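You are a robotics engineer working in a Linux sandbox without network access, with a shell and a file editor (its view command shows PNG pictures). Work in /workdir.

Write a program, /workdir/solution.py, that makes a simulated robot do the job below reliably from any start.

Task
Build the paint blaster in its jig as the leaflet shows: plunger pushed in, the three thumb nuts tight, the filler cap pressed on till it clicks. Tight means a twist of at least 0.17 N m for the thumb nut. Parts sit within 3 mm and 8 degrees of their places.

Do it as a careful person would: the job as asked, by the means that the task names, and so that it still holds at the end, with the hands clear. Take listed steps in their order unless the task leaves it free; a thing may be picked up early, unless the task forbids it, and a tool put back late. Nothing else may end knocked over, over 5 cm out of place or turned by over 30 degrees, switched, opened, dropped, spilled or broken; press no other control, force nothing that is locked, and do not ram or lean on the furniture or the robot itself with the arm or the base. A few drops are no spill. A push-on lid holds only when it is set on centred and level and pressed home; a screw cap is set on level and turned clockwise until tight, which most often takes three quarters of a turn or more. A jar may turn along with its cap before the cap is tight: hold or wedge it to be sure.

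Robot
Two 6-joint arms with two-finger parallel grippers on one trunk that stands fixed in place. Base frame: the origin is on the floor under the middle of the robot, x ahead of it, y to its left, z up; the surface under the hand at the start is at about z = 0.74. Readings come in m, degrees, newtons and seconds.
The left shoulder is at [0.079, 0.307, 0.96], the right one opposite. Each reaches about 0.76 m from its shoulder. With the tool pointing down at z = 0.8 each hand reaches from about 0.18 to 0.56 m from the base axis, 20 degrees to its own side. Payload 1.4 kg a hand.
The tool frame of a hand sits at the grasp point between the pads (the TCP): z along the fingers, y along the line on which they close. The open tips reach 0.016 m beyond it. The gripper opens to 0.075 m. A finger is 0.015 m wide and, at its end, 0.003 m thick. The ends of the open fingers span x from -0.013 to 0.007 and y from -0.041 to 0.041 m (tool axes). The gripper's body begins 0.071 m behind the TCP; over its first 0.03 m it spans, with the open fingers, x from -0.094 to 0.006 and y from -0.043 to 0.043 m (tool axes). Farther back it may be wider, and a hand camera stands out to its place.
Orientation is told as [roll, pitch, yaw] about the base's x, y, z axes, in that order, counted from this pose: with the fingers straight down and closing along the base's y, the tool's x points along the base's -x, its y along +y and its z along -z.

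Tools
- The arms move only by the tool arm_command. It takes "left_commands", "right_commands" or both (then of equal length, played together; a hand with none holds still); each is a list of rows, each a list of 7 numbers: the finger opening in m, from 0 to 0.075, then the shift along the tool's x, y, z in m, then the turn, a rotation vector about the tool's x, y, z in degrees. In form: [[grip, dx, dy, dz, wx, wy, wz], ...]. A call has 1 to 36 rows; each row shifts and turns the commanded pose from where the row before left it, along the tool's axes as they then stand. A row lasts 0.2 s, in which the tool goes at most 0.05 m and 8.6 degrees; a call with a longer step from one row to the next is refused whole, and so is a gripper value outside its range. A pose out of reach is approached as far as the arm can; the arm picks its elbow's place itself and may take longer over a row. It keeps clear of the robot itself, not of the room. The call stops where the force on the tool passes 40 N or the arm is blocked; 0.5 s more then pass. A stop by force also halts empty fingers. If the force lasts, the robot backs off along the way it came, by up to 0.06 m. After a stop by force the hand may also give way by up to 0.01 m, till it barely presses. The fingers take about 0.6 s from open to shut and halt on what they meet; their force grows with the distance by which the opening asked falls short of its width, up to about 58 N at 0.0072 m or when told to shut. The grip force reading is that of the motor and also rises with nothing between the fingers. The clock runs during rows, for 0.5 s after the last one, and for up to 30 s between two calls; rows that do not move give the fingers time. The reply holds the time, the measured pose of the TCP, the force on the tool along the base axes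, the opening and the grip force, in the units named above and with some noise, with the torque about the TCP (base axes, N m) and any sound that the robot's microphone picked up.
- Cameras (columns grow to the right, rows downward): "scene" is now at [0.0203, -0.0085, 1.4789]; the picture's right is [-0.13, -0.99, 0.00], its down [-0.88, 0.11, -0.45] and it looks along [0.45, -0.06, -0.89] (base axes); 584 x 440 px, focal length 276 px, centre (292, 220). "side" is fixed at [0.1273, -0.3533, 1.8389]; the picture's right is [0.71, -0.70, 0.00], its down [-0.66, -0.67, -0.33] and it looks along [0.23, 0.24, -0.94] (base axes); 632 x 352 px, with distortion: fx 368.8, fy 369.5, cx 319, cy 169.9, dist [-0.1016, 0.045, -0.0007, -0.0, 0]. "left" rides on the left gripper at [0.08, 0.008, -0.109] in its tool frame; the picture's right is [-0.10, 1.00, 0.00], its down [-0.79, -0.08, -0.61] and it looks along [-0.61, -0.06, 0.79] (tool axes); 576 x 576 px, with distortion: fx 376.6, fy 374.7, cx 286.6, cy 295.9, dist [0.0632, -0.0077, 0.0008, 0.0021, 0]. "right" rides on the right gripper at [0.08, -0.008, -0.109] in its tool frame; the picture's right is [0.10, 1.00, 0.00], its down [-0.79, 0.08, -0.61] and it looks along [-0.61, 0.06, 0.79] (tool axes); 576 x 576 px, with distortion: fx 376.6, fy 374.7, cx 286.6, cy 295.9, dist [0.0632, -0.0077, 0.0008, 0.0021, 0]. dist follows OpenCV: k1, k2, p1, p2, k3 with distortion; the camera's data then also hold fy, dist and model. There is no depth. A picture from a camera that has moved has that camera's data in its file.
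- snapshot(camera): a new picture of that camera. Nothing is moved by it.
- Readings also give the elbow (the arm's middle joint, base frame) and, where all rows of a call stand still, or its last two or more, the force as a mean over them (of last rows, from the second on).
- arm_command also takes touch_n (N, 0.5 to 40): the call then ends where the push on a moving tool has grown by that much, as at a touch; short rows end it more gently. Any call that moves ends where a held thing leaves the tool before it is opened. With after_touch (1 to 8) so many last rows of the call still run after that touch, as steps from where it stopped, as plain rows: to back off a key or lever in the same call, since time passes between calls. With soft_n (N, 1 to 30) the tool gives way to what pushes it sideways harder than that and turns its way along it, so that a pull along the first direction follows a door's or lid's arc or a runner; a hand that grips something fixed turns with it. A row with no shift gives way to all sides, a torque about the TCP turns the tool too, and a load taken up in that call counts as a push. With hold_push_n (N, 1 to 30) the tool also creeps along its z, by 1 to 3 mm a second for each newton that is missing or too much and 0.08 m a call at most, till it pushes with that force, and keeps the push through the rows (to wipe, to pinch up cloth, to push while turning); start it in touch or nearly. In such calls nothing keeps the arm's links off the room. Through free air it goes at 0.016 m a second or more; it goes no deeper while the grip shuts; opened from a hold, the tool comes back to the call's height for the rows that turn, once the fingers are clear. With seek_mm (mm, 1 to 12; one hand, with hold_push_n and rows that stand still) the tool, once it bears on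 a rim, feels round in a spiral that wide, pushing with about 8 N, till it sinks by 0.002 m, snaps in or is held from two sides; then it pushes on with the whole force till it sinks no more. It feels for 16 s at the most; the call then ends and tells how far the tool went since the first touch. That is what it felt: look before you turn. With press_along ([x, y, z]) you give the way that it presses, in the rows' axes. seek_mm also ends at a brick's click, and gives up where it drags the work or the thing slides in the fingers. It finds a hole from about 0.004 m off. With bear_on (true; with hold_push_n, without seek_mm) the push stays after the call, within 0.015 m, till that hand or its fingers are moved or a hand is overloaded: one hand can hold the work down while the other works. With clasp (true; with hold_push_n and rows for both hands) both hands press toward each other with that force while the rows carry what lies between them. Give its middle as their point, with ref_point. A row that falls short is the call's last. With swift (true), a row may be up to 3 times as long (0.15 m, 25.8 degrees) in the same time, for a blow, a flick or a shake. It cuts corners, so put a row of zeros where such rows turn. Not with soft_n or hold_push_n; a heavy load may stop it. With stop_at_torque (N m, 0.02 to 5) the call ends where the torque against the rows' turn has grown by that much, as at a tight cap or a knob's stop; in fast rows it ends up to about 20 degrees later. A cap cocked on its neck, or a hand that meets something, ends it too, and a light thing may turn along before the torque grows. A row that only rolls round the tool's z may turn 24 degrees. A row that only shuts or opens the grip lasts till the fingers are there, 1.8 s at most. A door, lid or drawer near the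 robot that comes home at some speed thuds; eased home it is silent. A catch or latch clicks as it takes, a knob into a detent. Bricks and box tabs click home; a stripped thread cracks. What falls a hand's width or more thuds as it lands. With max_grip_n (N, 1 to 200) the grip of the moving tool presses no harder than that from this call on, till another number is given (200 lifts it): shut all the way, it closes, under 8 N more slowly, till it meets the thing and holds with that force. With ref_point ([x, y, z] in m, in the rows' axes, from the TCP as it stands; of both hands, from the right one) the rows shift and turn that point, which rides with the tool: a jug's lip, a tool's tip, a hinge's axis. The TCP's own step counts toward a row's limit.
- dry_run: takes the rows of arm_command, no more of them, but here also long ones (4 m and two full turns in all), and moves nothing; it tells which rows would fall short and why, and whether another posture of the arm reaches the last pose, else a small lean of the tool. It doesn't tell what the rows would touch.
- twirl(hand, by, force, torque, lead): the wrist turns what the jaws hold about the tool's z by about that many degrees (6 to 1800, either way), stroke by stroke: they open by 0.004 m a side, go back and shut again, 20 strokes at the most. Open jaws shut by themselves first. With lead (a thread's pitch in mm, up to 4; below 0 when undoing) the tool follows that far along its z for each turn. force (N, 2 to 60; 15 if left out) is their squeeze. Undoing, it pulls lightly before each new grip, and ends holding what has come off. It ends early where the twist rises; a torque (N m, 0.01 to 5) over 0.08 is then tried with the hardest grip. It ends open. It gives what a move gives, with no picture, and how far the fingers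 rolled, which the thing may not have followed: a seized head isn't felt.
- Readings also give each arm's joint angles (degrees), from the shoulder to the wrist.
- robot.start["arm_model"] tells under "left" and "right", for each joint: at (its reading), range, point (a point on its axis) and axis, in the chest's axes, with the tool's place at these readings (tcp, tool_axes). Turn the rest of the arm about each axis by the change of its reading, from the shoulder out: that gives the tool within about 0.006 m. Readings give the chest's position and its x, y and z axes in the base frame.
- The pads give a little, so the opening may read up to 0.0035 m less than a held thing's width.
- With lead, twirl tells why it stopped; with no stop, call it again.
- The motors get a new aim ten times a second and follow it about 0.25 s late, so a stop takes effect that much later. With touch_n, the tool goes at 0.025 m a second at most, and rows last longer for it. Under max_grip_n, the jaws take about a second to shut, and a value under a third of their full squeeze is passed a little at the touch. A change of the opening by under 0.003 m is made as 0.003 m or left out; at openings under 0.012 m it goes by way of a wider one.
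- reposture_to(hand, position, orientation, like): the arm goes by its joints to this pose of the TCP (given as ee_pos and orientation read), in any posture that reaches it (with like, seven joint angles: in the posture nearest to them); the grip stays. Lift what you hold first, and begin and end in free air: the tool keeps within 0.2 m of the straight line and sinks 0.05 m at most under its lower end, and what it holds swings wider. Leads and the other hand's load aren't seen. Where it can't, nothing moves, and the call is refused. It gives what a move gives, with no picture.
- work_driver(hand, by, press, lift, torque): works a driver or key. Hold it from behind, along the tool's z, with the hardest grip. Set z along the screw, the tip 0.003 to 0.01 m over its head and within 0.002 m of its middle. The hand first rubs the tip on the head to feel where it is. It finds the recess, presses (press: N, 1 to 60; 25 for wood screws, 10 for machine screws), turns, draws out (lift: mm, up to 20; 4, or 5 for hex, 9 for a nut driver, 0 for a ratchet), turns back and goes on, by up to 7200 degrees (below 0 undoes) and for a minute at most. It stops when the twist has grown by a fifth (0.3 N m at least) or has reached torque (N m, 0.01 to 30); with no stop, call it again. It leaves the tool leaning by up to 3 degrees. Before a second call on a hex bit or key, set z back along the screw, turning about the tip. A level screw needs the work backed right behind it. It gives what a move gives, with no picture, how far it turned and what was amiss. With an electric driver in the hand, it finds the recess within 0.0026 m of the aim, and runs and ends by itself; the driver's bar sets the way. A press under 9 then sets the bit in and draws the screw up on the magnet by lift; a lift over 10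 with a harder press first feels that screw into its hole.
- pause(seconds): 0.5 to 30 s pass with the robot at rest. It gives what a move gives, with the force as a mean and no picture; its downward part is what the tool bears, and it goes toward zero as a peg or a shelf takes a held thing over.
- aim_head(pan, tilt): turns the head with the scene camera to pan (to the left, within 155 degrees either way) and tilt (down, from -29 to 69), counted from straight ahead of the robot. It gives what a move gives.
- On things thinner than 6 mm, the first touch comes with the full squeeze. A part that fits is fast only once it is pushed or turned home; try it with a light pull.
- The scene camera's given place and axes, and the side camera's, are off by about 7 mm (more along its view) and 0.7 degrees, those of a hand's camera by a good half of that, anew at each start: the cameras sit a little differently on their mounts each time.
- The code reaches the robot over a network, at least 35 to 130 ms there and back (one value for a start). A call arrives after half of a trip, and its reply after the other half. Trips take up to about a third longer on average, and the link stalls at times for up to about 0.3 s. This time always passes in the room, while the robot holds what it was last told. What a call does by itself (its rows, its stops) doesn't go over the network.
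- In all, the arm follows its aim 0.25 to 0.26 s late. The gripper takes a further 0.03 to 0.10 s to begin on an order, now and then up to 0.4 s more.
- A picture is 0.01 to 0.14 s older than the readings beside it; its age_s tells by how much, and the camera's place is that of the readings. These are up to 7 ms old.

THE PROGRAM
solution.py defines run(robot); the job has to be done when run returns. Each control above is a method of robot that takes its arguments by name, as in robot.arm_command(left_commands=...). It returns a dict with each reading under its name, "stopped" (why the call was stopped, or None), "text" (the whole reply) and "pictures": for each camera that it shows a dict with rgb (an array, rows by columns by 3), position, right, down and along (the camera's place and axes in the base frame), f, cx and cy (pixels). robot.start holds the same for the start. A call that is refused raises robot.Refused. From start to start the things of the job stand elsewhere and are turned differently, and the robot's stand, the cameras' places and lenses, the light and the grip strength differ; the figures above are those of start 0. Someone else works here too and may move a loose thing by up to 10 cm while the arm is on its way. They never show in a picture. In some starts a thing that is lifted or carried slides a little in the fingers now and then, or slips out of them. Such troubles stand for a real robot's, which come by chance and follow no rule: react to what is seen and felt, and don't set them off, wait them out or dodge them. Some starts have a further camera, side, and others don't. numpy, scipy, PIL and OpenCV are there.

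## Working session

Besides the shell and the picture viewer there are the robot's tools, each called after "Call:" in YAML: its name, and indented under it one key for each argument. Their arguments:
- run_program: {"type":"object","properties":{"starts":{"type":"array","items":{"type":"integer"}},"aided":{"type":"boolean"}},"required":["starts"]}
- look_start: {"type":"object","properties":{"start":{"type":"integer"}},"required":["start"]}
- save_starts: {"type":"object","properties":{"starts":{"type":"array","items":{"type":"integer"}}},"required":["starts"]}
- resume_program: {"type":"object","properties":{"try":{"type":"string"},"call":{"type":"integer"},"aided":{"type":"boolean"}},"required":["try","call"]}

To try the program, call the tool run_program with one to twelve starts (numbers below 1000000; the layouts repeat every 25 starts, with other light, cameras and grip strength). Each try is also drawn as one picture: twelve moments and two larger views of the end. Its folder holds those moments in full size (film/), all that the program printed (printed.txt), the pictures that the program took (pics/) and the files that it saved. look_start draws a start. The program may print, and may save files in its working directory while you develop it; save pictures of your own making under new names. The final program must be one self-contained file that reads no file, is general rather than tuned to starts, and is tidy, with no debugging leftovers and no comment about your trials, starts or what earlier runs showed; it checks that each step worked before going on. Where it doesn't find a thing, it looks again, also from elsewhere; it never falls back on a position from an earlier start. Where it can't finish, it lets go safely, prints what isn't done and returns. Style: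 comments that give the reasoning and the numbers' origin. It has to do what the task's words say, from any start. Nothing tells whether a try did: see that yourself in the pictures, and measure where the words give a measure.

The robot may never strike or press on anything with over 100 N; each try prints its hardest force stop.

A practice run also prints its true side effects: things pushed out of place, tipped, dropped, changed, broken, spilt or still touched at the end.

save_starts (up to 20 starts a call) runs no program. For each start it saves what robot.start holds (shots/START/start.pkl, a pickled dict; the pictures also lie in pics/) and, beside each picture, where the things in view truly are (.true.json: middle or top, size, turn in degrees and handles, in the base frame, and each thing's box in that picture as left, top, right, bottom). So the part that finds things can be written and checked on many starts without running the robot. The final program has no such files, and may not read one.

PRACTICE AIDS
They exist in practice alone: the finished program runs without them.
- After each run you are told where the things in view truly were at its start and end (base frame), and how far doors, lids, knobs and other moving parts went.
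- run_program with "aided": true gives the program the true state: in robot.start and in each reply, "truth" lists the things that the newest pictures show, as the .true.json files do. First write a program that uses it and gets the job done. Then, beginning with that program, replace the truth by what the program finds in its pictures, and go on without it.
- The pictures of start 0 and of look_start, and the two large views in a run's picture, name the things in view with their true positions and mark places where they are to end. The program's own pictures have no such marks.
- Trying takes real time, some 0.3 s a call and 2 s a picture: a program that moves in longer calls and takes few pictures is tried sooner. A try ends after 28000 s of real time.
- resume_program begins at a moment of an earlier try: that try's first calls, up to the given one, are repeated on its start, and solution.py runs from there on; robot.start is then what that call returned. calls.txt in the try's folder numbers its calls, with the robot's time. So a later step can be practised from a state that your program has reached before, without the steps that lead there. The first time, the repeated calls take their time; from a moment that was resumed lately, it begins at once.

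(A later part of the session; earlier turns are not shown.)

```bash
cd /workdir; cat src/c_models.py src/d_arm.py
```

```text
# ---------------------------------------------------------------------------------------------
# The things. Their sizes are measured from close pictures of the kit and of the grippers.
# ---------------------------------------------------------------------------------------------
TABLE = 740.0       # the world's z is counted so that the table is here; each arm is calibrated to it
BOARD = 8.0         # thickness of the jig's board
AXIS = 17.0         # height above the board of the axis that the inner parts share


def painted(paint, *solids):
    return [(solid, paint) for solid in solids]


def rod(y, z, profile, n=16):
    """Round solid along x; the profile lists (radius, x)."""
    return along_x(lathe(y, z, profile, n))


def hole(x, y, r, z):
    return post(x, y, r, z - 1, z + 0.1, 12)


# The blaster's frame: x toward the muzzle, y toward the tank, z up from the board, and the origin
# at the lower rear corner of the body.
BODY = [(3.9, 0), (214.2, 0), (220, 5.8), (220, 64.7), (214.9, 69.8), (11.9, 69.8), (0, 57.9), (0, 3.9)]
HANDLE = [(4, -0.2), (-13.3, -74.4), (-8.4, -80.1), (19.7, -80.1), (26.9, -73.6), (43.6, -0.2)]
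STUDS = [(16.8, 54.1), (206.2, 34.1), (8.8, -66.2)]


def jig_items():
    teal = [prism(BODY, 0, 2.9), prism(HANDLE, 0, 2.9), post(57.9, 13.5, 7.2, 2.9, 11)]
    teal += walls(BODY, 2.9, 2.9, 16, [(0, 0, 48.9, 66.9, 10.4), (2, 1, 15.2, 26.7, 12),
                                       (2, 1, 45.3, 58.5, 10.9), (4, 0, 97.7, 80.2, 8.8)])
    teal += walls(HANDLE, 2.9, 2.9, 16) + [post(89, y, 2.3, 2.9, 20.5, 12) for y in (19.9, 49.9)]
    teal += [post(x, y, 4.5, 2.9, 31.5) for x, y in STUDS]
    # Pockets: middle, opening, turn, height of the floor and of the rim.
    for x, y, dx, dy, yaw, floor, rim in ((152.1, 20.9, 80.1, 28, 0, 3.1, 9), (147.1, 52, 73.8, 15.6, 0, 8.9, 12.3),
                                          (201.3, 52, 19.6, 17.7, 0, 7.6, 10.4), (37.9, 30, 21.6, 12.7, 0, 10.5, 16.1),
                                          (16.9, -31.3, 21.6, 41.7, -13, 3.1, 9.6)):
        teal += pocket(x, y, dx, dy, 2.9, rim, 3.3, yaw)
        teal.append(apply(flat(x, y, 0, yaw), box(-dx / 2, dx / 2, -dy / 2, dy / 2, 1, floor)))
    pegs = [(6, -86.7), (90, -7), (185.1, -6.7), (-6.6, 29.8), (40, 76.2), (185.1, 76.3), (226.5, 35.7)]
    return (painted('teal', *teal) + painted('black', *[post(x, y, 5.6, 0, 5, 12) for x, y in pegs])
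            + painted('metal', post(57.9, 13.5, 1.8, 11, 27, 8), *[post(x, y, 3.1, 31.5, 44, 12) for x, y in STUDS])
            + painted('wood', box(-30, 270, -98.3, 133.2, -BOARD, 0)))


JIG = Shape(jig_items(), 2.5)
# The leaflet leans back by 30 degrees; its frame is at the middle of its foot, x away from the reader.
LEAFLET = Shape(painted('white', apply(turn(Y, 30), box(0, 3, -210, 210, 0, 303))), 8)
# The corners of the table top; the jig is screwed to it.
TOP = np.array([(-520, -190), (775, 460)])
# The plate that the arms stand on, in the base frame. Going by its own readings, the robot also keeps
# its hands 16 mm off the plate's lower edge.
PLATE = Shape(painted('black', box(-100, 160, -450, 450, 800, 895)), 12), np.eye(4)
KEEP_OUT = Shape(painted('black', box(-100, 176, -450, 450, 800, 850)), 12), np.eye(4)

# A finger in the tool frame: z, far edge (the near edge is x = 6), inner and outer face from the pad.
FINGER = [(16, -4.9, 0, 2.8), (4, -15.9, 0, 4.9), (-8, -26.7, 0.55, 6.8), (-22, -39.3, 1.4, 11.9),
          (-36, -52.6, 2.1, 18.5), (-54, -85, 2.1, 27), (-68, -100, 2.1, 27)]


@functools.cache
def hand_shape(opening, pieces='fingers roots body wrist'):
    """The gripper at that opening in whole mm, or some pieces of it."""
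    solids = {'fingers': [], 'roots': [], 'body': [box(-96, 6, -52, 52, -96, -65)],
              'wrist': [apply(shift(87, 0, -119) @ turn(Y, -37.6), box(-13, 13, -22, 22, -13, 13)),
                        box(-14, 85, -14, 14, -122, -110), post(-44, 0, 32, -130, -96, 8),
                        post(-44, 0, 85, -210, -130, 8)]}
    for s in (1, -1):
        rings = np.array([[(x, s * (opening / 2 + y), z) for x, y in ((far, a), (6, a), (6, b), (far, b))]
                          for z, far, a, b in FINGER])
        for k in range(len(rings) - 1):
            solids['fingers' if k < 4 else 'roots'].append(rings[k:k + 2])
    return Shape(painted('finger', *[s for name in pieces.split() for s in solids[name]]),
                 4 if 'wrist' in pieces else 2)


class Kind:
    """A kind of part, in a frame that has z = 0 under it and its axes as in the blaster.

    seats: its places in the blaster. period: the turn after which it looks the same (0: round).
    grips: (x, y, direction of closing or None for any, width, height of the finger tips, height at
    which the pads should bear, shifts allowed along the pads). rim: how high it sits if it misses
    its seat. squeeze: the grip in N. lies: its pose on a level top.
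    """

    def __init__(self, name, items, seats, period, grips, rim, squeeze=25, rough=False, lies=np.eye(4)):
        self.name, self.seats, self.period, self.grips = name, seats, period, grips
        self.rim, self.squeeze, self.lies = rim, squeeze, lies
        self.shape = Shape(items, 1.5 if np.ptp(np.vstack([s[0] for s, _ in items]), axis=0).max() < 120 else 3, rough)
        # The portion in the first paint is what shows as a patch: its middle, and its size, long side first.
        self.paint = items[0][1]
        V = np.vstack([s.reshape(-1, 3) for s, paint in items if paint == self.paint])
        self.patch, self.size = (V.min(0) + V.max(0)) / 2, np.r_[np.sort(np.ptp(V, axis=0)[:2])[::-1], np.ptp(V[:, 2])]


def rounded_box(a, b, h, r):
    c = np.radians([90 * k + 30 * j for k in range(4) for j in range(4)])
    corner = np.repeat([(1, 1), (-1, 1), (-1, -1), (1, -1)], 4, 0) * (a - r, b - r)
    return np.array([np.c_[corner + r * max(np.cos(t), 0.01) * np.c_[np.cos(c), np.sin(c)],
                           np.full(16, (r if k < 4 else h - r) + r * np.sin(t))]
                     for k, t in enumerate(np.radians([-90, -60, -30, 0, 0, 30, 60, 90]))])


def spool(paint, half, flange, side, r):
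    """A tube between two square flanges."""
    return painted(paint, rod(0, side, [(r, flange - half), (r, half - flange)], 20),
                   *[box(x, x + flange, -side, side, 0, 2 * side) for x in (-half, half - flange)])


def tank_items():
    # The body is a super-ellipsoid: a little fuller than an ellipsoid, seen from the side.
    t = np.radians(np.linspace(-82, 82, 12))
    body = lathe(0, 0, np.c_[np.cos(t) ** 0.72, np.sign(t) * np.abs(np.sin(t)) ** 0.72], 28)
    neck = apply(shift(-11.3, 0, 18) @ turn(Z, 90), rod(0, 0, [(7.9, -32.5), (7.9, -20)]))
    return painted('pink', body * (48, 25.9, 18.3) + (0, 0, 18), post(15.6, 0, 7.9, 18, 42), neck,
                   *[box(-22.4, -0.2, y, y + 3.7, 7.3, 28.7) for y in (-36.2, -28.5)])


CHAMBER = Kind('air chamber', painted('blue', rounded_box(10.85, 21, 25.8, 4.5)), [flat(16.9, -31.3, 3, -13)], 180,
               [(0, 0, 0, 22, 14.5, 19, (0, -6, 6)), (0, 0, 90, 42, 14.5, 19, (0,))], 6.6)
VALVE = Kind('valve block',
             painted('purple', prism([(-15.1, -21.1), (-11.2, -25), (14.9, -25), (14.9, 25), (-11.2, 25),
                                      (-15.1, 21.1)], 0.7, 24.1))
             + painted('hole', hole(0, -15, 2.8, 24.1), hole(0, 15, 2.8, 24.1))
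             + painted('metal', *[rod(y, 13.7, [(2.9, 14.9), (2.9, 19.4)], 12) for y in (-15, 15)]),
             [flat(89, 34.9, 3, 0)], 360, [(0, 0, 0, 30, 12, 18, (0,)), (0, 0, 90, 50, 14.5, 19, (0,))], 17.5)
CYLINDER = Kind('pump cylinder',
                spool('white', 40, 5.2, 14, 12.2) + painted('hole', rod(0, 14, [(5.5, 39), (5.5, 40.1)])),
                [flat(152.1, 20.9, 3, 0)], 360, [(0, 0, 90, 24.4, 11, 14, (0, -10, 10, -22, 22))], 6)
PLUNGER = Kind('plunger', painted('yellow', box(31.2, 48, -11, 11, 0, 22))
               + painted('rod', rod(0, 11, [(3.8, -48), (4.8, -47), (4.8, 31.2)])),
               [flat(197, 20.9, AXIS - 11, 0)], 360,
               [(39.6, 0, 90, 22, 5, 13, (0,)), (39.6, 0, 90, 22, 13, 17.5, (0,)),
                (-5, 0, 90, 9.6, 7.5, 11, (0, -18, -33, 18))], 4, 40,
               lies=shift(z=8.5) @ turn(Y, -4.5) @ shift(z=-11))
NOZZLE = Kind('nozzle', painted('orange', box(-22.5, -3.1, -9, 9, 0, 18), rod(0, 9, [(5.7, -3.1), (5.7, 8.2)]),
                                rod(0, 9, [(8.8, 8.2), (8.8, 15.2), (4.6, 22.5)])),
              [flat(214.1, 52, 8, 0)], 360,
              [(0, 0, 0, 45, 4.5, 9, (0,)), (-12.8, 0, 90, 18, 8.5, 13, (0, -5, 5))], 2.5)
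BARREL = Kind('barrel', spool('metal', 37, 4.8, 8, 6.1), [flat(147.1, 52, 9, 0)], 180,
              [(0, 0, 90, 12.2, 5.4, 8.5, (0, -10, 10))], 3.3)
SPRING = Kind('spring', painted('metal', rod(0, 6.5, [(6.7, -11), (6.7, 11)])), [flat(37.9, 30, 10.5, 0)], 180,
              [(0, 0, 0, 22, 6.3, 9, (0,)), (0, 0, 90, 13, 3, 6.5, (0,))], 5.6, 15, rough=True)
TRIGGER = Kind('trigger',
               painted('red', post(0, 0, 8.2, 0.4, 11.6),
                       *[prism(o, 0.4, 11.6) for o in ([(-5, 0), (5.7, 0), (3.1, 22), (-4.7, 22)],
                                                       [(-6, 0), (-6.1, -27.8), (1.7, -25.9), (6.8, 0)],
                                                       [(-6.1, -27.8), (1.9, -38.9), (7.7, -41), (1.7, -25.9)])])
               + painted('hole', hole(0, 0, 2.4, 11.6)),
               [flat(57.9, 13.5, 11, 0)], 360,
               [(0, 0, 0, 16.4, 4.5, 8, (0, -2.5, 2.5)), (3.5, -9.5, 97, 64, 3.5, 7.5, (0,))], 16)
TANK = Kind('tank', tank_items(), [flat(100.3, 98.8, 0, 0)], 360,
            [(9, 0, 90, 49.5, 16.5, 18.5, (0, -4, 4, -8, 8)), (15.6, 0, None, 15.8, 37, 39.5, (0,))], 8, 40)
COVER = Kind('cover', painted('teal', prism(BODY, 0, 15.8), prism(HANDLE, 0, 15.8))
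             + painted('yellow', box(48.6, 143.5, 24.4, 37.6, 15.8, 25.4))
             + painted('hole', *[hole(x, y, 3.5, 15.8) for x, y in STUDS])
             + painted('white', *[box(x, x + 4.1, 13.4, 59, 15, 16.1) for x in (157.7, 166.7, 175.7)]),
             [flat(0, 0, 16.5, 0)], 360, [(90, 31, 90, 15, 17.5, 22, (0, -12, 12))], 15, 55)
NUT = Kind('thumb nut', painted('black', post(0, 0, 11.7, 0.3, 10.6, 24)) + painted('hole', hole(0, 0, 3.3, 10.6)),
           [flat(x, y, 32, 0) for x, y in STUDS], 0, [(0, 0, None, 23.4, 2.5, 7, (0,))], 12)
CAP = Kind('filler cap', painted('yellow', post(0, 0, 11.3, 0.6, 11.3, 24)), [TANK.seats[0] @ shift(15.6, 0, 34)], 0,
           [(0, 0, None, 23, 4.5, 8, (0,))], 8, 40)
# A wooden rest for the plunger and the spring, which has to stay where it is.
REST_TOP = 5.0
REST = Kind('plunger rest', painted('wood', box(-62, 62, -32, 32, 0, REST_TOP), box(31, 39, 6, 26, REST_TOP, 11),
                                    *pocket(0, -18, 23, 14, REST_TOP, 9, 2.5)), [], 360, [], 0)
# The leaflet's order, steps 2 to 10.
ORDER = [CHAMBER, VALVE, CYLINDER, PLUNGER, NOZZLE, BARREL, SPRING, TRIGGER, TANK, COVER, NUT, NUT, NUT, CAP]
# ---------------------------------------------------------------------------------------------
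# The arms. Link lengths and joint ranges are those of robot.start['arm_model']; both arms are
# alike once the joints are counted the same way round.
# ---------------------------------------------------------------------------------------------
UPPER, FORE, BEND = 264.0, 252.24, 13.76      # the elbow is straight when it reads BEND degrees
FLIP = pose(np.diag([-1.0, 1.0, -1.0]))       # the tool's axes when the fingers point straight down
WRIST_TO_TOOL = shift(-44, 0, -166.3) @ FLIP
# The joints keep 5 degrees off their stops, and the elbow 22 off the straight, where it loses control.
LOWEST, HIGHEST = np.array([(-110, -83, 36, -83, -83, -113), (110, 113, 170, 83, 83, 113)], float)
GRACE = np.array([4, 4, 10, 4, 4, 4])         # how far beyond these a joint is ever sent
WIDE = 75.0         # the widest opening
CRUISE = TABLE + 72     # the studs end 52 above the table; hand and load travel 20 higher
# What the readings don't know: joint offsets (degrees), the place of the arm's foot (mm), the
# camera's seat (mm, radians) and the play in the gears (degrees), which is new after every move.
ERROR_SPREAD = np.r_[[3.0] * 6, [12.0] * 3, spread_of(4.5, 0.45), [0.16] * 6]
# Measured by pressing on the board: the joints' stiffness in N m a radian, and their friction in degrees.
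STIFFNESS = np.array([80, 80, 80, 10, 10, 10])
FRICTION = (0.3, 0.48, 0.25, 0.35, 0.28, 0.28)
OFFSETS, FOOT, SEAT, PLAY = slice(0, 6), slice(6, 9), slice(9, 15), slice(15, 21)


    """This attempt came to nothing, but another may do better."""


class Replan(Again):
    """The part is there, but doesn't lie as the plan had it."""


def forward(q):
    """The tool's pose, seen from the arm's foot, for six joint angles in degrees."""
    return (turn(Z, q[0]) @ shift(20) @ turn(Y, q[1]) @ shift(z=UPPER) @ turn(Y, q[2] - 90) @ shift(245, 0, 60)
            @ turn(Y, q[3] - 90) @ shift(z=-74) @ turn(X, q[4]) @ turn(Z, q[5]) @ WRIST_TO_TOOL)


def inverse(T):
    """The joint angles for one pose or many, elbow up. Out of reach, the elbow comes out bent backward."""
    x, y, z = np.moveaxis(T @ inv(WRIST_TO_TOOL), (-2, -1), (0, 1))[:3]
    swing = np.arctan2(y[3], x[3])
    x, y = x * np.cos(swing) + y * np.sin(swing), y * np.cos(swing) - x * np.sin(swing)
    pitch = np.arctan2(x[2], z[2])
    out, up = x[3] + 74 * np.sin(pitch) - 20, z[3] + 74 * np.cos(pitch)
    c = (out ** 2 + up ** 2 - UPPER ** 2 - FORE ** 2) / (2 * UPPER * FORE)
    elbow = np.arccos(np.clip(c, -1, 1)) + np.minimum(1 - c, 0)
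    lean = np.arctan2(out, up) - np.arctan2(FORE * np.sin(elbow), UPPER + FORE * np.cos(elbow))
    q = np.stack([swing, lean, elbow, pitch - lean - elbow, -np.arcsin(y[2]), np.arctan2(y[0], y[1])], -1)
    return np.degrees(q) + (0, 0, BEND, 180 - BEND, 0, 0)


def eased(poses, mm, degrees):
    """Poses along a path, at most that far apart, which start and end slowly."""
    steps = np.array([untwist(inv(A) @ B) for A, B in zip(poses, poses[1:])])
    length = np.maximum(np.linalg.norm(steps[:, :3], axis=1) / mm,
                        np.degrees(np.linalg.norm(steps[:, 3:], axis=1)) / degrees) + 1e-6
    rows = np.arange(np.ceil(length.sum() + min(length.sum(), 2)))
    speed = np.minimum(np.minimum(rows, rows[::-1]) + 1, 2.5)
    at = np.interp(np.cumsum(speed) / speed.sum() * length.sum(), np.r_[0, np.cumsum(length)], np.arange(len(poses)))
    index = np.minimum(at.astype(int), len(steps) - 1)
    return [poses[i] @ twist(steps[i] * (s - i)) for i, s in zip(index, at)]


def slopes_of(predict, errors):
    back, probes = inv(predict(errors)), np.diag(ERROR_SPREAD * 1e-4)
    return np.array([untwist(back @ predict(errors + e)) for e in probes]).T / probes.diagonal()


def tool_at(p, yaw, lean=0.0, roll=0.0):
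    """The tool at p with its camera behind it as seen along yaw, and the fingers leaning forward."""
    return flat(*p, yaw) @ turn(Y, -lean) @ turn(X, roll) @ FLIP


class Arm:
    """One arm with its camera. It takes and gives true poses in the world, and learns its own errors."""

    def __init__(self, robot, name):
        self.robot, self.name = robot, name
        self.side = 1 if name == 'left' else -1
        self.foot = np.array(robot.start['chest position']) * 1000 + (60, 300 * self.side, 0)
        self.errors, self.doubt = np.zeros(len(ERROR_SPREAD)), np.diag(ERROR_SPREAD ** 2)
        # Each joint's sag and friction in degrees, and their covariance.
        self.lag = np.c_[np.zeros(6), FRICTION]
        self.lag_doubt = np.tile(np.diag([0.3, 0.1]) ** 2, (6, 1, 1))
        self.opening, self.heard = WIDE, ''
        # The part in the fingers, the grasp on it, and its pose in the tool frame.
        self.load = self.grasp = self.held = None
        self.take(robot.start)
        self.aim = self.read
        self.told_seat = inv(self.read) @ Picture(robot.start['pictures'][name]).told

    def take(self, reply):
        turned = Rotation.from_euler('xyz', reply[self.name + '_orientation'], degrees=True).as_matrix()
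        self.read = pose(turned, np.array(reply[self.name + '_ee_pos']) * 1000) @ FLIP
        self.width = reply[self.name + '_gripper_width'] * 1000
        self.force, self.moment = (np.array(reply[self.name + key]) for key in ('_force', '_moment'))
        self.heard += str(reply.get('heard') or '')

    def placed(self, read, errors):
        q = inverse(shift(*-self.foot) @ read) + errors[OFFSETS] + errors[PLAY]
        return shift(*self.foot + errors[FOOT]) @ forward(q)

    @property
    def tool(self):
        return self.placed(self.read, self.errors)

    @property
    def holding(self):
        return self.load is not None and self.width > self.grasp.width - 6

    def seat(self, errors=None):
        """The camera's pose in the tool frame."""
        return self.told_seat @ twist((self.errors if errors is None else errors)[SEAT])

    def joints(self, T):
        """What the joints read when the tool truly is at T."""
        return inverse(shift(*-self.foot - self.errors[FOOT]) @ T) - self.errors[OFFSETS] - self.errors[PLAY]

    def slack(self, T):
        """Degrees that the joints have to spare at T; below zero it is out of reach."""
        q = self.joints(T)
        return np.minimum(q - LOWEST, HIGHEST - q).min(-1)

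    def camera(self, errors):
        return self.placed(self.read, errors) @ self.seat(errors)

    def bearing(self, p):
        return np.degrees(np.arctan2(p[1] - self.foot[1], p[0] - self.foot[0]))

    def facing(self, swing, out, z, lean=0.0):
        """The tool that far out from the foot, with its wrist straight."""
        return tool_at(apply(flat(*self.foot[:2], z, swing), (out, 0, 0)), swing, lean)

    def spread(self, predict):
        """The standard deviations of a pose that `predict` tells from the errors."""
        H = slopes_of(predict, self.errors)
        return np.sqrt((H @ self.doubt @ H.T).diagonal())

    def learn(self, predict, seen, cover):
        """Iterated Kalman step: such a pose was seen, with that covariance."""
        x = self.errors
        for _ in range(3):
            H = slopes_of(predict, x)
            gain = self.doubt @ H.T @ np.linalg.inv(H @ self.doubt @ H.T + cover)
            x = self.errors + gain @ (untwist(inv(predict(x)) @ seen) + H @ (x - self.errors))
        self.errors, self.doubt = x, self.doubt - gain @ H @ self.doubt

    def touched(self, z):
        """Learns from the finger tips resting lightly on that level."""
        tips = np.array([(x, y * self.width, 16) for x in (-11, 7) for y in (-0.5, 0.5)])
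        tip = shift(*tips[apply(self.tool, tips)[:, 2].argmin()])
        # The tips are felt about half a mm before they are seen to touch.
        seen = shift(*(self.tool @ tip)[:2, 3], z + 0.5)
        say('touched', (self.tool @ tip)[2, 3] - z - 0.5)  # dev
        self.learn(lambda e: shift(*(self.placed(self.read, e) @ tip)[:3, 3]), seen, np.diag([1e4, 1e4, 0.3 ** 2, 1, 1, 1]))

    def loosen(self, share):
        """After a move, that share of the play is unknown again."""
        keep = np.ones(len(self.errors))
        keep[PLAY] = np.sqrt(1 - share)
        self.errors = self.errors * keep
        self.doubt = self.doubt * np.outer(keep, keep) + np.diag((1 - keep ** 2) * ERROR_SPREAD ** 2)

    def send(self, aims, **options):
        """Commands these (joint angles, opening) pairs, one a row."""
        aims = [(shift(*self.foot) @ forward(np.clip(q, LOWEST - GRACE, HIGHEST + GRACE)), opening) for q, opening in aims]
        while aims:
            rows = []
            while aims and len(rows) < 36:
                # A step beyond the robot's limits of 50 mm and 8.6 degrees (thrice that if swift) is split.
                step, self.opening = untwist(inv(self.aim) @ aims[0][0]), float(np.clip(aims[0][1], 0, WIDE))
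                size = max(np.linalg.norm(step[:3]) / 49, np.degrees(np.linalg.norm(step[3:])) / 8.5)
                size /= 3 if options.get('swift') else 1
                step = step / np.ceil(size) if size > 1 else step
                self.aim = self.aim @ twist(step) if size > 1 else aims.pop(0)[0]
                rows.append([self.opening / 1000, *(step[:3] / 1000).tolist(), *np.degrees(step[3:]).tolist()])
            reply = self.robot.arm_command(**{self.name + '_commands': rows}, **options)
            self.take(reply)
            if reply['stopped'] or 'out of reach' in reply['text']:
                # The robot has cut its commanded pose back, so the sag has to be learned anew.
                self.aim = self.read
                self.lag_doubt += np.diag([0.5, 0]) ** 2
                raise Again(reply['stopped'] or 'the robot found a pose out of reach')

    def drive(self, legs, mm, degrees):
        """For each row along the legs: the joint angles, the way that each joint turns, and the opening."""
        start, opening = self.tool, self.opening
        rows = [(self.joints(start), np.zeros(6), opening)]
        for leg in legs:
            if np.isscalar(leg):
                # The arm follows a quarter of a second late: a row lets it arrive before the fingers move.
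                opening = leg
                rows += [rows[-1], (*rows[-1][:2], opening)]
                continue
            path = [start] + eased([start, *np.reshape(leg, (-1, 4, 4))], mm, degrees)
            angles, start = self.joints(np.array(path)), path[-1]
            steps = np.diff(angles, axis=0)
            # A joint with under 0.04 degrees to go is better left alone.
            ways = np.sign(steps) * np.minimum(np.abs(steps).sum(0) / 0.04, 1) ** 2
            rows += [(q, way, opening) for q, way in zip(angles[1:], ways)]
        return map(np.array, zip(*rows[1:]))

    def move(self, *legs, mm=42.0, degrees=7.5, free=True, push=(0, 0, 0), **options):
        """Moves through the legs, each a pose, a list of poses or an opening, and comes to rest after each.

        Friction holds each joint some tenths of a degree behind its aim, so the aim leads by that
        much; at the end it goes to the middle of the dead band, lest the joint creep. What a move
        through free air still misses teaches the sag and the friction.
        """
        q, ways, openings = self.drive(legs, mm, degrees)
        sag, stick = self.lag[:, 0] + self.give(push, (0, 0, 10)), self.lag[:, 1]
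        free = free and not np.any(push)
        aims = list(zip(q + sag + stick * ways, openings))
        length = np.abs(np.diff(np.vstack([self.joints(self.tool), q]), axis=0)).sum(0)
        self.send([*aims, aims[-1], aims[-1], (q[-1] + sag, openings[-1])], **options)
        note('move', self.name, length, ways[-1], q[-1], self.joints(self.tool), self.lag.copy(), free, mm)  # dev
        if free:
            self.lag_doubt += np.diag([1, 0.03]) * min(0.02 + 0.005 * length.max(), 0.3) ** 2
            for j, miss in enumerate(q[-1] - self.joints(self.tool)):
                H, P = np.array([1, ways[-1, j]]), self.lag_doubt[j]
                if abs(H[1]) > 0.9:
                    gain = P @ H / (H @ P @ H + 0.15 ** 2)
                    self.lag[j] += gain * np.clip(miss, -0.8, 0.8)
                    self.lag_doubt[j] = P - np.outer(gain, H @ P)
            self.lag[:, 1] = np.maximum(self.lag[:, 1], 0.02)
        self.loosen(min(1.0, 0.3 + length.max() / 10))

    def give(self, force, point):
        """How far each joint's aim must lie beyond it for that force (N) at a point in the tool frame."""
        q = self.joints(self.tool)
        slopes = np.array([apply(forward(q + d), point) - apply(forward(q), point) for d in np.eye(6) * 1e-3])
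        return np.degrees(np.degrees(slopes @ force) / STIFFNESS)

    def fingers(self, opening, **options):
        self.send([(inverse(shift(*-self.foot) @ self.aim), opening)] * 2, **options)

    def snapshot(self):
        pic = Picture(self.robot.snapshot(camera=self.name)['pictures'][self.name])
        # The camera's told place is the newest reading, and with more digits.
        self.read = pic.told @ inv(self.told_seat)
        pic.cam = self.camera(self.errors)
        return pic
```

```bash
cd /workdir; cat src/e_bench.py src/f_find.py
```

```text
# ---------------------------------------------------------------------------------------------
# The bench: what stands where, how the hands get about, and how the jig calibrates them.
# ---------------------------------------------------------------------------------------------
class Failed(Exception):
    """A step that couldn't be done."""


class Part:
    """A part at the pose T. It lies flat on that level; with None, its height and tilt have to be seen, too."""

    def __init__(self, kind, T, level=TABLE):
        self.kind, self.level, self.score, self.seated = kind, level, 0.0, False
        self.put(T)

    def put(self, T):
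        B = T @ inv(self.kind.lies)
        self.T = T if self.level is None else flat(*B[:2, 3], self.level, yaw_of(B)) @ self.kind.lies

    @property
    def merit(self):
        """A grey outline may also fit a piece of something else, as the barrel's does the plunger's rod."""
        return self.score - 0.12 * (self.kind.paint == 'metal')

    @property
    def body(self):
        return self.kind.shape, self.T

    @property
    def middle(self):
        return apply(self.T, self.kind.shape.middle)


def clearance(body, others):
    """About the least distance in mm from a body to the others as it is lowered to its pose."""
    shape, T = body
    middle = apply(T, shape.middle)
    return min([other.room(apply(inv(B) @ T, shape.skin)) for other, B in others
                if np.linalg.norm((apply(B, other.middle) - middle)[:2]) < shape.radius + other.radius + MARGINS[-1]],
               default=MARGINS[-1])


def floor(P, bodies):
    """The height of what lies under each of the points."""
    roofs = [shape.roof_at(apply(inv(T), P))[:, MARGINS.index(0)] + T[2, 3] for shape, T in bodies]
    return np.maximum(np.max(roofs, axis=0), TABLE)


def lowest(bodies):
    return min(apply(T, shape.verts)[:, 2].min() for shape, T in bodies)


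class Bench:
    def __init__(self, robot):
        self.robot = robot
        self.arms = [Arm(robot, 'left'), Arm(robot, 'right')]
        self.jig = self.leaflet = None
        self.parts = []
        # What has come to nothing: how often each grasp missed, and the parts that had to be sought again.
        self.misses, self.doubted = collections.Counter(), []

    def bodies(self, but=None):
        """All that is known to lie on the table."""
        return [(JIG, self.jig)] + [p.body for p in self.parts if p is not but]

    @property
    def stands(self):
        """What a loose part may have come to lie on."""
        return [(JIG, self.jig)] + [p.body for p in self.parts if p.seated or p.kind is REST]

    def on_rest(self, P):
        """Whether any of the points is over the plunger rest, or within 3 mm of it."""
        return any((np.abs(apply(inv(rest.T), P)[..., :2]) < REST.size[:2] / 2 + 3).all(-1).any()
                   for rest in self.loose(REST))

    def on_jig(self, kind, T):
        return np.mean(floor(apply(T, kind.shape.skin), [(JIG, self.jig)]) > TABLE + 1) > 0.1

    def level(self, kind, T):
        """The level that a loose part at T lies on; None if it may be propped on some edge."""
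        if self.on_jig(kind, T):
            return None
        if kind is REST or not self.on_rest(apply(T, kind.shape.skin)):
            return TABLE
        return TABLE + REST_TOP * self.on_rest(apply(T, kind.shape.middle)) if kind.shape.radius < 20 else None

    def loose(self, kind):
        return [p for p in self.parts if p.kind is kind and not p.seated]

    @property
    def furniture(self):
        return [PLATE, self.leaflet] if self.leaflet else [PLATE]

    def room(self, arm, T, opening, but=None):
        """The room round the hand at T. The leaflet and the robot's plate are known 9 mm less well than the parts."""
        hand = hand_shape(round(opening))
        read = shift(*arm.foot) @ forward(arm.joints(T))
        return min(clearance((hand, T), self.bodies(but)), clearance((hand, T), self.furniture) - 9,
                   clearance((hand, read), [KEEP_OUT]) - 2)

    def space(self, part, T):
        """The room round a part that lies on the table at T."""
        corners = apply(inv(self.jig) @ T, part.kind.shape.verts)[:, :2]
        return min(clearance((part.kind.shape, T), self.bodies(but=part) + [self.leaflet]),
                   (corners - TOP[0]).min(), (TOP[1] - corners).min())

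    def travel(self, arm, goal):
        """Up, across by the joints and down."""
        def carried(T):
            return [(hand_shape(round(arm.width)), T)] + ([(arm.load.kind.shape, T @ arm.held)] if arm.load else [])

        def raised(T):
            return shift(z=max(0.0, CRUISE - lowest(carried(T)))) @ T

        def across(*stops):
            q = [arm.joints(T) for T in stops]
            q = np.vstack([np.linspace(a, b, int(np.abs(b - a).max() / 5) + 2) for a, b in zip(q, q[1:])])
            return [raised(arm.placed(shift(*arm.foot) @ forward(v), arm.errors)) for v in q]

        up, over = raised(arm.tool), raised(goal)
        # Where the leaflet or the robot's plate is in the way, the hand goes by way of mid-air.
        ways = [[up, over]] + [[up] + [arm.facing(arm.bearing(T[:3, 3]), out, 930) for T in (up, over)] + [over]
                               for out in (380, 300)]
        for stops in ways:
            path = across(*stops)
            room = [min(clearance(b, self.furniture + [KEEP_OUT]) for b in carried(T)) for T in path]
            if min(room) >= min(18, room[0], room[-1]):
                break
        arm.move(*[leg for leg, far in ((up, gap(arm.tool, up)[0] > 1), (path, True),
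                                        (goal, gap(goal, over)[0] > 1)) if far])

    def park(self, arm):
        """Folded and swung outward, the arm is clear of the other one and of the head's view."""
        goal = arm.facing(45 * arm.side, 235, 980)
        if gap(arm.tool, goal)[0] > 40:
            self.travel(arm, goal)

    def nearest(self, p):
        return self.arms[int(p[1] < 0)]

    def make_way(self, arm):
        self.park(self.arms[arm is self.arms[0]])

    def find_jig(self):
        """The shell is one of the large teal patches in the head's view."""
        for pan, tilt in ((None, None), (0, 55), (20, 60), (-20, 60)):
            if tilt:
                self.robot.aim_head(pan=pan, tilt=tilt)
            pic = Picture(self.robot.snapshot(camera='scene')['pictures']['scene'])
            fits = []
            for px in patches(hued(pic, 'teal', np.ones(pic.size[::-1], bool)))[:4]:
                # The muzzle points to the right, and the shell's middle of area is at (93, 20).
                T = flat(*pic.on_level(px.mean(0), TABLE + BOARD + 8)[0, :2], TABLE + BOARD, -90) @ shift(-93, -20)
                fits += search(pic, JIG, T, 45, np.arange(-15, 16, 3), count=2)
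            best = max(fits, key=lambda f: f.score, default=None)
            if best and best.score > 0.28:
                self.jig = flat(*best.T[:2, 3], TABLE + BOARD, yaw_of(best.T))
                # The leaflet stands somewhere behind the jig and faces the robot.
                fits = search(pic, LEAFLET, self.jig @ flat(105, 275, -BOARD, 90), 240, np.arange(-30, 31, 2), count=6)
                self.leaflet = LEAFLET, max(fits, key=lambda f: f.score).T
                return
        raise Failed('the jig is not in sight')

    def hand_in(self, arm, pic, pieces='fingers roots body'):
        return hand_shape(round(arm.width), pieces), pic.cam @ inv(arm.seat())

    def fix_camera(self, arm, pic):
        """Learns where the camera sits on the hand from the outline of the fingers."""
        shape, T = self.hand_in(arm, pic, 'fingers')
        spread = arm.spread(arm.seat)
        fit = Fit(pic, shape, T, 2 * spread + spread_of(0.3, 0.05), 24 if spread.max() > 1.5 else 3.5,
                  [self.hand_in(arm, pic, 'roots body')], pic.cam)
        if fit.score > 0.6:
            # The model of the fingers is good to some tenths of a mm, however often they are seen.
            cover = np.linalg.inv(fit.info + np.diag(spread_of(20, 3) ** -2.0)) * 4 + np.diag(spread_of(0.3, 0.05) ** 2)
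            arm.learn(arm.seat, inv(fit.T) @ pic.cam, cover)
            pic.cam = arm.camera(arm.errors)
        return fit

    def look(self, arm):
        """A picture from the hand's camera, with its pose as well known as can be."""
        pic = arm.snapshot()
        if not arm.load and arm.width > 40:
            self.fix_camera(arm, pic)
        pic.fixed = self.fix(arm, pic)
        pic.hand = self.hand_in(arm, pic)
        return pic

    def fix(self, arm, pic):
        """Learns from the jig where the camera truly is. Gives False if the jig doesn't show well."""
        others = [self.hand_in(arm, pic)] + [p.body for p in self.parts if p.seated]
        if arm.load:
            others.append((arm.load.kind.shape, arm.tool @ arm.held))
        spread = arm.spread(arm.camera)
        reach = pic.f[0] * np.linalg.norm(spread[3:]) + pic.scale(self.jig[:3, 3]) * np.linalg.norm(spread[:3])
        spread = 2 * spread + spread_of(3, 0.7)

        def refined(T, reach):
            return Fit(pic, JIG, T, spread, reach, others, pic.cam, most=900)

        fit = refined(self.jig, min(6 + 1.5 * reach, 24))
        if fit.length < 300:
            return False
        if fit.score < 0.5:
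            guesses = search(pic, JIG, self.jig, 70 if reach > 20 else 20, np.arange(-9, 10, 3), others, 3)
            fit = max([fit] + [refined(g.T, 16) for g in guesses], key=lambda f: f.score)
        if fit.score < 0.36:
            return False
        cover = np.linalg.inv(fit.info + np.diag(spread_of(50, 8) ** -2.0)) * 4
        arm.learn(arm.camera, self.jig @ inv(fit.T) @ pic.cam, cover)
        pic.cam = arm.camera(arm.errors)
        return True

    def visit(self, arm, p, distance, angle=0, leans=(0, 15, 30, 45)):
        """A picture of p from that far and about that many degrees to the side; None if there's no such view."""
        for lean, more in itertools.product(leans, (0, -20, 20, -40, 40, -70, 70)):
            T = tool_at((0, 0, 0), arm.bearing(p) + angle + more, lean)
            # The fingers begin 33 degrees off the tool's axis; the free half's middle is at 18.
            eye = arm.seat()[:3, 3] + distance * apply(turn(Y, -18), Z)
            T = shift(*p - apply(T, eye)) @ T
            if arm.slack(T) > 3 and lowest([(hand_shape(round(WIDE)), T)]) > CRUISE and self.room(arm, T, WIDE) >= 13:
                self.make_way(arm)
                arm.opening = WIDE
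                try:
                    self.travel(arm, T)
                except Again:
                    continue
                return self.look(arm)
        return None
# ---------------------------------------------------------------------------------------------
# Finding the loose parts. Patches in the picture only suggest them: the table bears splashes of
# the same paints, so the outline has to fit as well, and in every picture that shows the place.
# ---------------------------------------------------------------------------------------------
def backdrop(bench, pic, astray):
    """Gives a function that masks the pixels in which nothing is known but table, wood or teal, as named.

    The jig counts only when something has gone astray.
    """
    px = np.stack(np.meshgrid(*[np.arange(2, n, 4) for n in pic.size]), -1)
    P = pic.on_level(px, TABLE)
    place = apply(inv(bench.jig), P)[:, :2]
    # Beyond 600 mm a pixel is too coarse for the small parts.
    near = ((place > TOP[0] - 25) & (place < TOP[1])).all(1) & (np.linalg.norm(P - pic.cam[:3, 3], axis=1) < 600)
    known = bench.stands + [pic.hand, *bench.furniture] + [p.body for p in bench.parts if p.score > 0.55 and not p.seated]
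    _, _, seen, who = cast([(shape, inv(pic.cam) @ T) for shape, T in known], pic.rays(px)[near])
    paint = np.full(len(P), -1)
    paint[near] = np.where((who != 0) | astray, seen, -1)
    paint = cv2.resize(paint.reshape(px.shape[:2]).astype(np.int16), pic.size.tolist(), interpolation=cv2.INTER_NEAREST)
    return lambda *names: cv2.erode(np.isin(paint, [PAINT_INDEX[n] for n in names]).astype(np.uint8), disc(9)) > 0


def suggestions(bench, pic, kinds, astray):
    """(kind, where the middle of its painted portion may be) for each patch of a fitting hue and size."""
    before = backdrop(bench, pic, astray)
    table = before('table')
    if table.sum() < 2000:
        return
    # On the table, grey parts show by their sharp edges alone; shadows are softer than 3.5% a pixel.
    tone = tones(pic.layer(0.9))
    sharp = np.hypot(*np.gradient(tone[..., 0])) > 0.035
    gaudy = np.linalg.norm(tone[..., 1:] - np.median(tone[table][:, 1:], axis=0), axis=2) > 0.25
    grey = sharp & before('table', 'wood') & (cv2.dilate(gaudy.astype(np.uint8), disc(7)) == 0)
    grey = (grey | (before('wood', 'teal') & ~gaudy)).astype(np.uint8)
    grey = patches(cv2.morphologyEx(cv2.morphologyEx(grey, cv2.MORPH_CLOSE, disc(11)), cv2.MORPH_OPEN, disc(5)))
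    for kind in kinds:
        for px in grey if kind.paint in ('white', 'metal', 'black') else patches(
                hued(pic, kind.paint, table) & before(*{'table', 'wood', 'teal'} - {kind.paint})):
            z = TABLE + REST_TOP + kind.patch[2]
            for _ in range(2):
                z = np.median(floor(pic.on_level(px, z), bench.stands)) + kind.patch[2]
            (x, y), sides, _ = cv2.minAreaRect(pic.on_level(px, z)[:, :2].astype(np.float32))
            if 0.6 * kind.size[0] < max(sides) < 1.35 * np.linalg.norm(kind.size) + 14 and min(sides) > 0.4 * kind.size[1]:
                yield kind, np.array([x, y, z])


def refit(bench, pic, part, reach=7.0):
    """The part fitted anew within `reach` mm of where it is believed to be.

    Even on a known level its height is left free, as the camera's own may be off by 2 mm.
    """
    spread = spread_of((6, 6, 3), (12, 5, 8)) if part.level is None else spread_of((6, 6, 2), (0.5, 0.5, 8))
    return Fit(pic, part.kind.shape, part.T, spread, reach * pic.scale(part.middle), [pic.hand] + bench.bodies(but=part),
               part.T @ shift(*part.kind.shape.middle), most=300)


def seek_out(bench, pic, kind, p):
    """The best fit of that kind of part with its painted portion near p."""
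    turns, fits = np.arange(0, kind.period or 1, 4 if kind is COVER else 7.5), []
    # Near the jig or the rest, it may also be propped up on them.
    around = p + kind.size[0] * 2 * np.array([(np.cos(a), np.sin(a), 0) for a in range(44)]) * np.linspace(0, 1, 44)[:, None]
    propped = floor(p[None], [(JIG, bench.jig)])[0] > TABLE + 1 or (kind is PLUNGER and bench.on_rest(around))
    for T, level in [(pose(kind.lies[:3, :3], p), True), (shift(*p + 2 * Z), False)][:1 + propped]:
        fits += search(pic, kind.shape, T @ shift(*-kind.patch), 7 + 0.12 * kind.size[0], turns, [pic.hand] + bench.stands,
                       4, kind.patch, level)
    return max(fits, key=lambda f: f.score, default=None)


def overlap(a, b):
    return (REST not in (a.kind, b.kind) or a.kind is b.kind) and min(clearance(a.body, [b.body]), clearance(b.body, [a.body])) < -2


def bore_sign(bench, pic, part):
    """1 if the picture shows a bore at the cylinder's +x end or a shut -x end, -1 if the reverse, else 0."""
    fit = refit(bench, pic, part, 5)
    sight = unit(apply(inv(fit.T), pic.cam[:3, 3]) - CYLINDER.shape.middle)
    end, a = np.sign(sight[0]), np.arange(12) * np.pi / 6
    P = apply(fit.T, [np.c_[np.full(12, 40 * end), r * np.cos(a), 14 + r * np.sin(a)] for r in (2.5, 9.5)])
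    px, hiding = pic.pixels(P), [(s, inv(pic.cam) @ T) for s, T in [pic.hand] + bench.bodies(but=part)]
    # An end shows well enough when it is seen at 25 degrees or more.
    if fit.score < 0.35 or abs(sight[0]) < 0.42 or not pic.inside(px).all():
        return 0
    if (cast(hiding, pic.rays(px))[0] < apply(inv(pic.cam), P)[..., 2].ravel()).any():
        return 0
    middle, rim = np.median(tones(sample(pic.layer(0.6), px))[..., 0], axis=1)
    say('bore', pic.call, round(fit.score, 2), round(sight[0], 2), round(pic.scale(part.middle), 2), round(rim - middle, 2))  # dev
    # The bore is at least a third darker than the face round it.
    return end if rim - middle > 0.22 else -end


def find_bore(bench, part, pics):
    """Turns the cylinder's pose so that +x is its open end, and takes more pictures if need be."""
    sign = sum(bore_sign(bench, pic, part) for pic in pics if pic.inside(pic.pixels(part.middle)))
    arm = bench.nearest(part.middle)
    for angle in (0, 180, 25, 205):
        angle = wrap(yaw_of(part.T) + angle - arm.bearing(part.middle))
        if abs(sign) < 2 and abs(angle) < 110 and (pic := bench.visit(arm, part.middle, 240, angle, (30, 45, 15, 0))):
            sign += bore_sign(bench, pic, part)
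    say('BORE', sign)  # dev
    part.T = part.T @ turn(Z, 180 * (sign < 0))


def weigh(bench, pics, part):
    """Gives the part a score from the five nearest views of it; they also tell its height and tilt, if need be."""
    views = [pic for pic in pics if pic.inside(pic.pixels(part.middle)) and 0.6 < pic.scale(part.middle) < 6]
    views = sorted(views, key=lambda pic: -pic.scale(part.middle))[:5]
    for reach in (9, 6, 5) if part.level is None else (5,):
        fits = [fit for fit in (refit(bench, pic, part, reach) for pic in views) if fit.clear > 0.7]
        if not fits:
            return
        if part.level is None:
            part.put(blend([fit for fit in fits if fit.score >= 0.7 * max(f.score for f in fits)], 1.5))
    # Near views count most. A little weight on zero favours what is seen more than once.
    weights = np.array([fit.length for fit in fits]) + 1
    part.score = weights @ [fit.score for fit in fits] / (weights.sum() + 0.1 * weights.max())
    # What was twice tried for in vain at one place is likely no part at all.
    vain = sum(d.kind is part.kind and np.linalg.norm(d.middle - part.middle) < 12 for d in bench.doubted)
    part.score *= 0.8 ** max(vain - 1, 0)


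def find_parts(bench, pics, wanted, least=0.28, lost=None):
    """Adds to the bench's parts the best-founded ones of the wanted kinds. Gives the kinds that are still missing."""
    tried, found = [], []
    hints = [(pic, *hint) for pic in pics for hint in suggestions(bench, pic, dict.fromkeys(wanted), bool(bench.doubted))]
    if lost:
        hints += [(pic, lost.kind, apply(lost.T, lost.kind.patch)) for pic in pics]
    for pic, kind, p in sorted(hints, key=lambda h: -h[0].scale(h[2])):
        known = any(f.kind.paint == kind.paint and f.score > 0.55 and f.kind.shape.depth_of(apply(inv(f.T), [p]))[0] > -6
                    for f in found + bench.parts)
        if known or sum(k is kind and np.linalg.norm(p - q) < 12 for k, q in tried) >= 3:
            continue
        tried.append((kind, p))
        fit = seek_out(bench, pic, kind, p)
        if fit and fit.score > 0.3 and fit.clear > 0.6:
            found.append(Part(kind, blend([fit]), bench.level(kind, fit.T)))
            weigh(bench, pics, found[-1])
    wanted = list(wanted)
    for part in sorted(found, key=lambda f: -f.merit):
        # Two things can't be in one place; the better-founded one stays.
        rivals = [p for p in bench.parts if overlap(part, p)]
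        if part.score > least and part.kind in wanted and all(not p.seated and p.merit < part.merit for p in rivals):
            bench.parts = [p for p in bench.parts if p not in rivals] + [part]
            wanted.remove(part.kind)
            if part.kind is CYLINDER:
                find_bore(bench, part, pics)
    bench.rivals = found  # dev
    say('FOUND', [(p.kind.name, p.middle.round().tolist(), round(p.score, 2), p in bench.parts) for p in found], 'MISSING', [k.name for k in wanted])  # dev
    return wanted


# The views of each arm's half of the table: ahead of the jig's middle and to the arm's side of it,
# distance and angle. The first four, of the jig, also calibrate the arm.
VIEWS = [(0, 0, 400, 0), (0, 0, 280, 70), (0, 0, 280, -70), (0, 0, 260, 0),
         (200, 110, 360, 0), (200, 360, 380, 0), (30, 400, 380, 0), (-110, 380, 380, 0), (-110, 130, 340, 0)]


def survey(bench, wanted, angle=0):
    """Looks over the whole table. Gives the kinds that are still missing."""
    pics = [bench.visit(arm, apply(bench.jig, (105 - aside * arm.side, ahead, 0)), distance, turned + angle)
            for arm in bench.arms for ahead, aside, distance, turned in VIEWS]
    pics = [pic for pic in pics if pic]
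    # The rest comes first, since other things may lie on it.
    if not bench.loose(REST):
        find_parts(bench, pics, [REST], 0.45)
    return find_parts(bench, pics, wanted)


def locate(bench, kind, lost):
    """Finds one more part of that kind: round the place where the lost one was, if any, else anywhere."""
    if lost in bench.parts:
        bench.parts.remove(lost)
        bench.doubted.append(lost)
    if lost:
        pics, near = [], np.r_[lost.middle[:2], TABLE]
        for distance, angle in ((330, 0), (260, 60), (260, -60), (430, 20)):
            if pic := bench.visit(bench.nearest(near), near, distance, angle):
                pics.append(pic)
                if len(pics) > 1 and not find_parts(bench, pics, [kind], 0.42 if len(pics) < 4 else 0.34, lost):
                    return
    for angle in (40, -40):
        if not survey(bench, [kind], angle):
            return
    raise Failed(f'the {kind.name} is nowhere to be seen')
```

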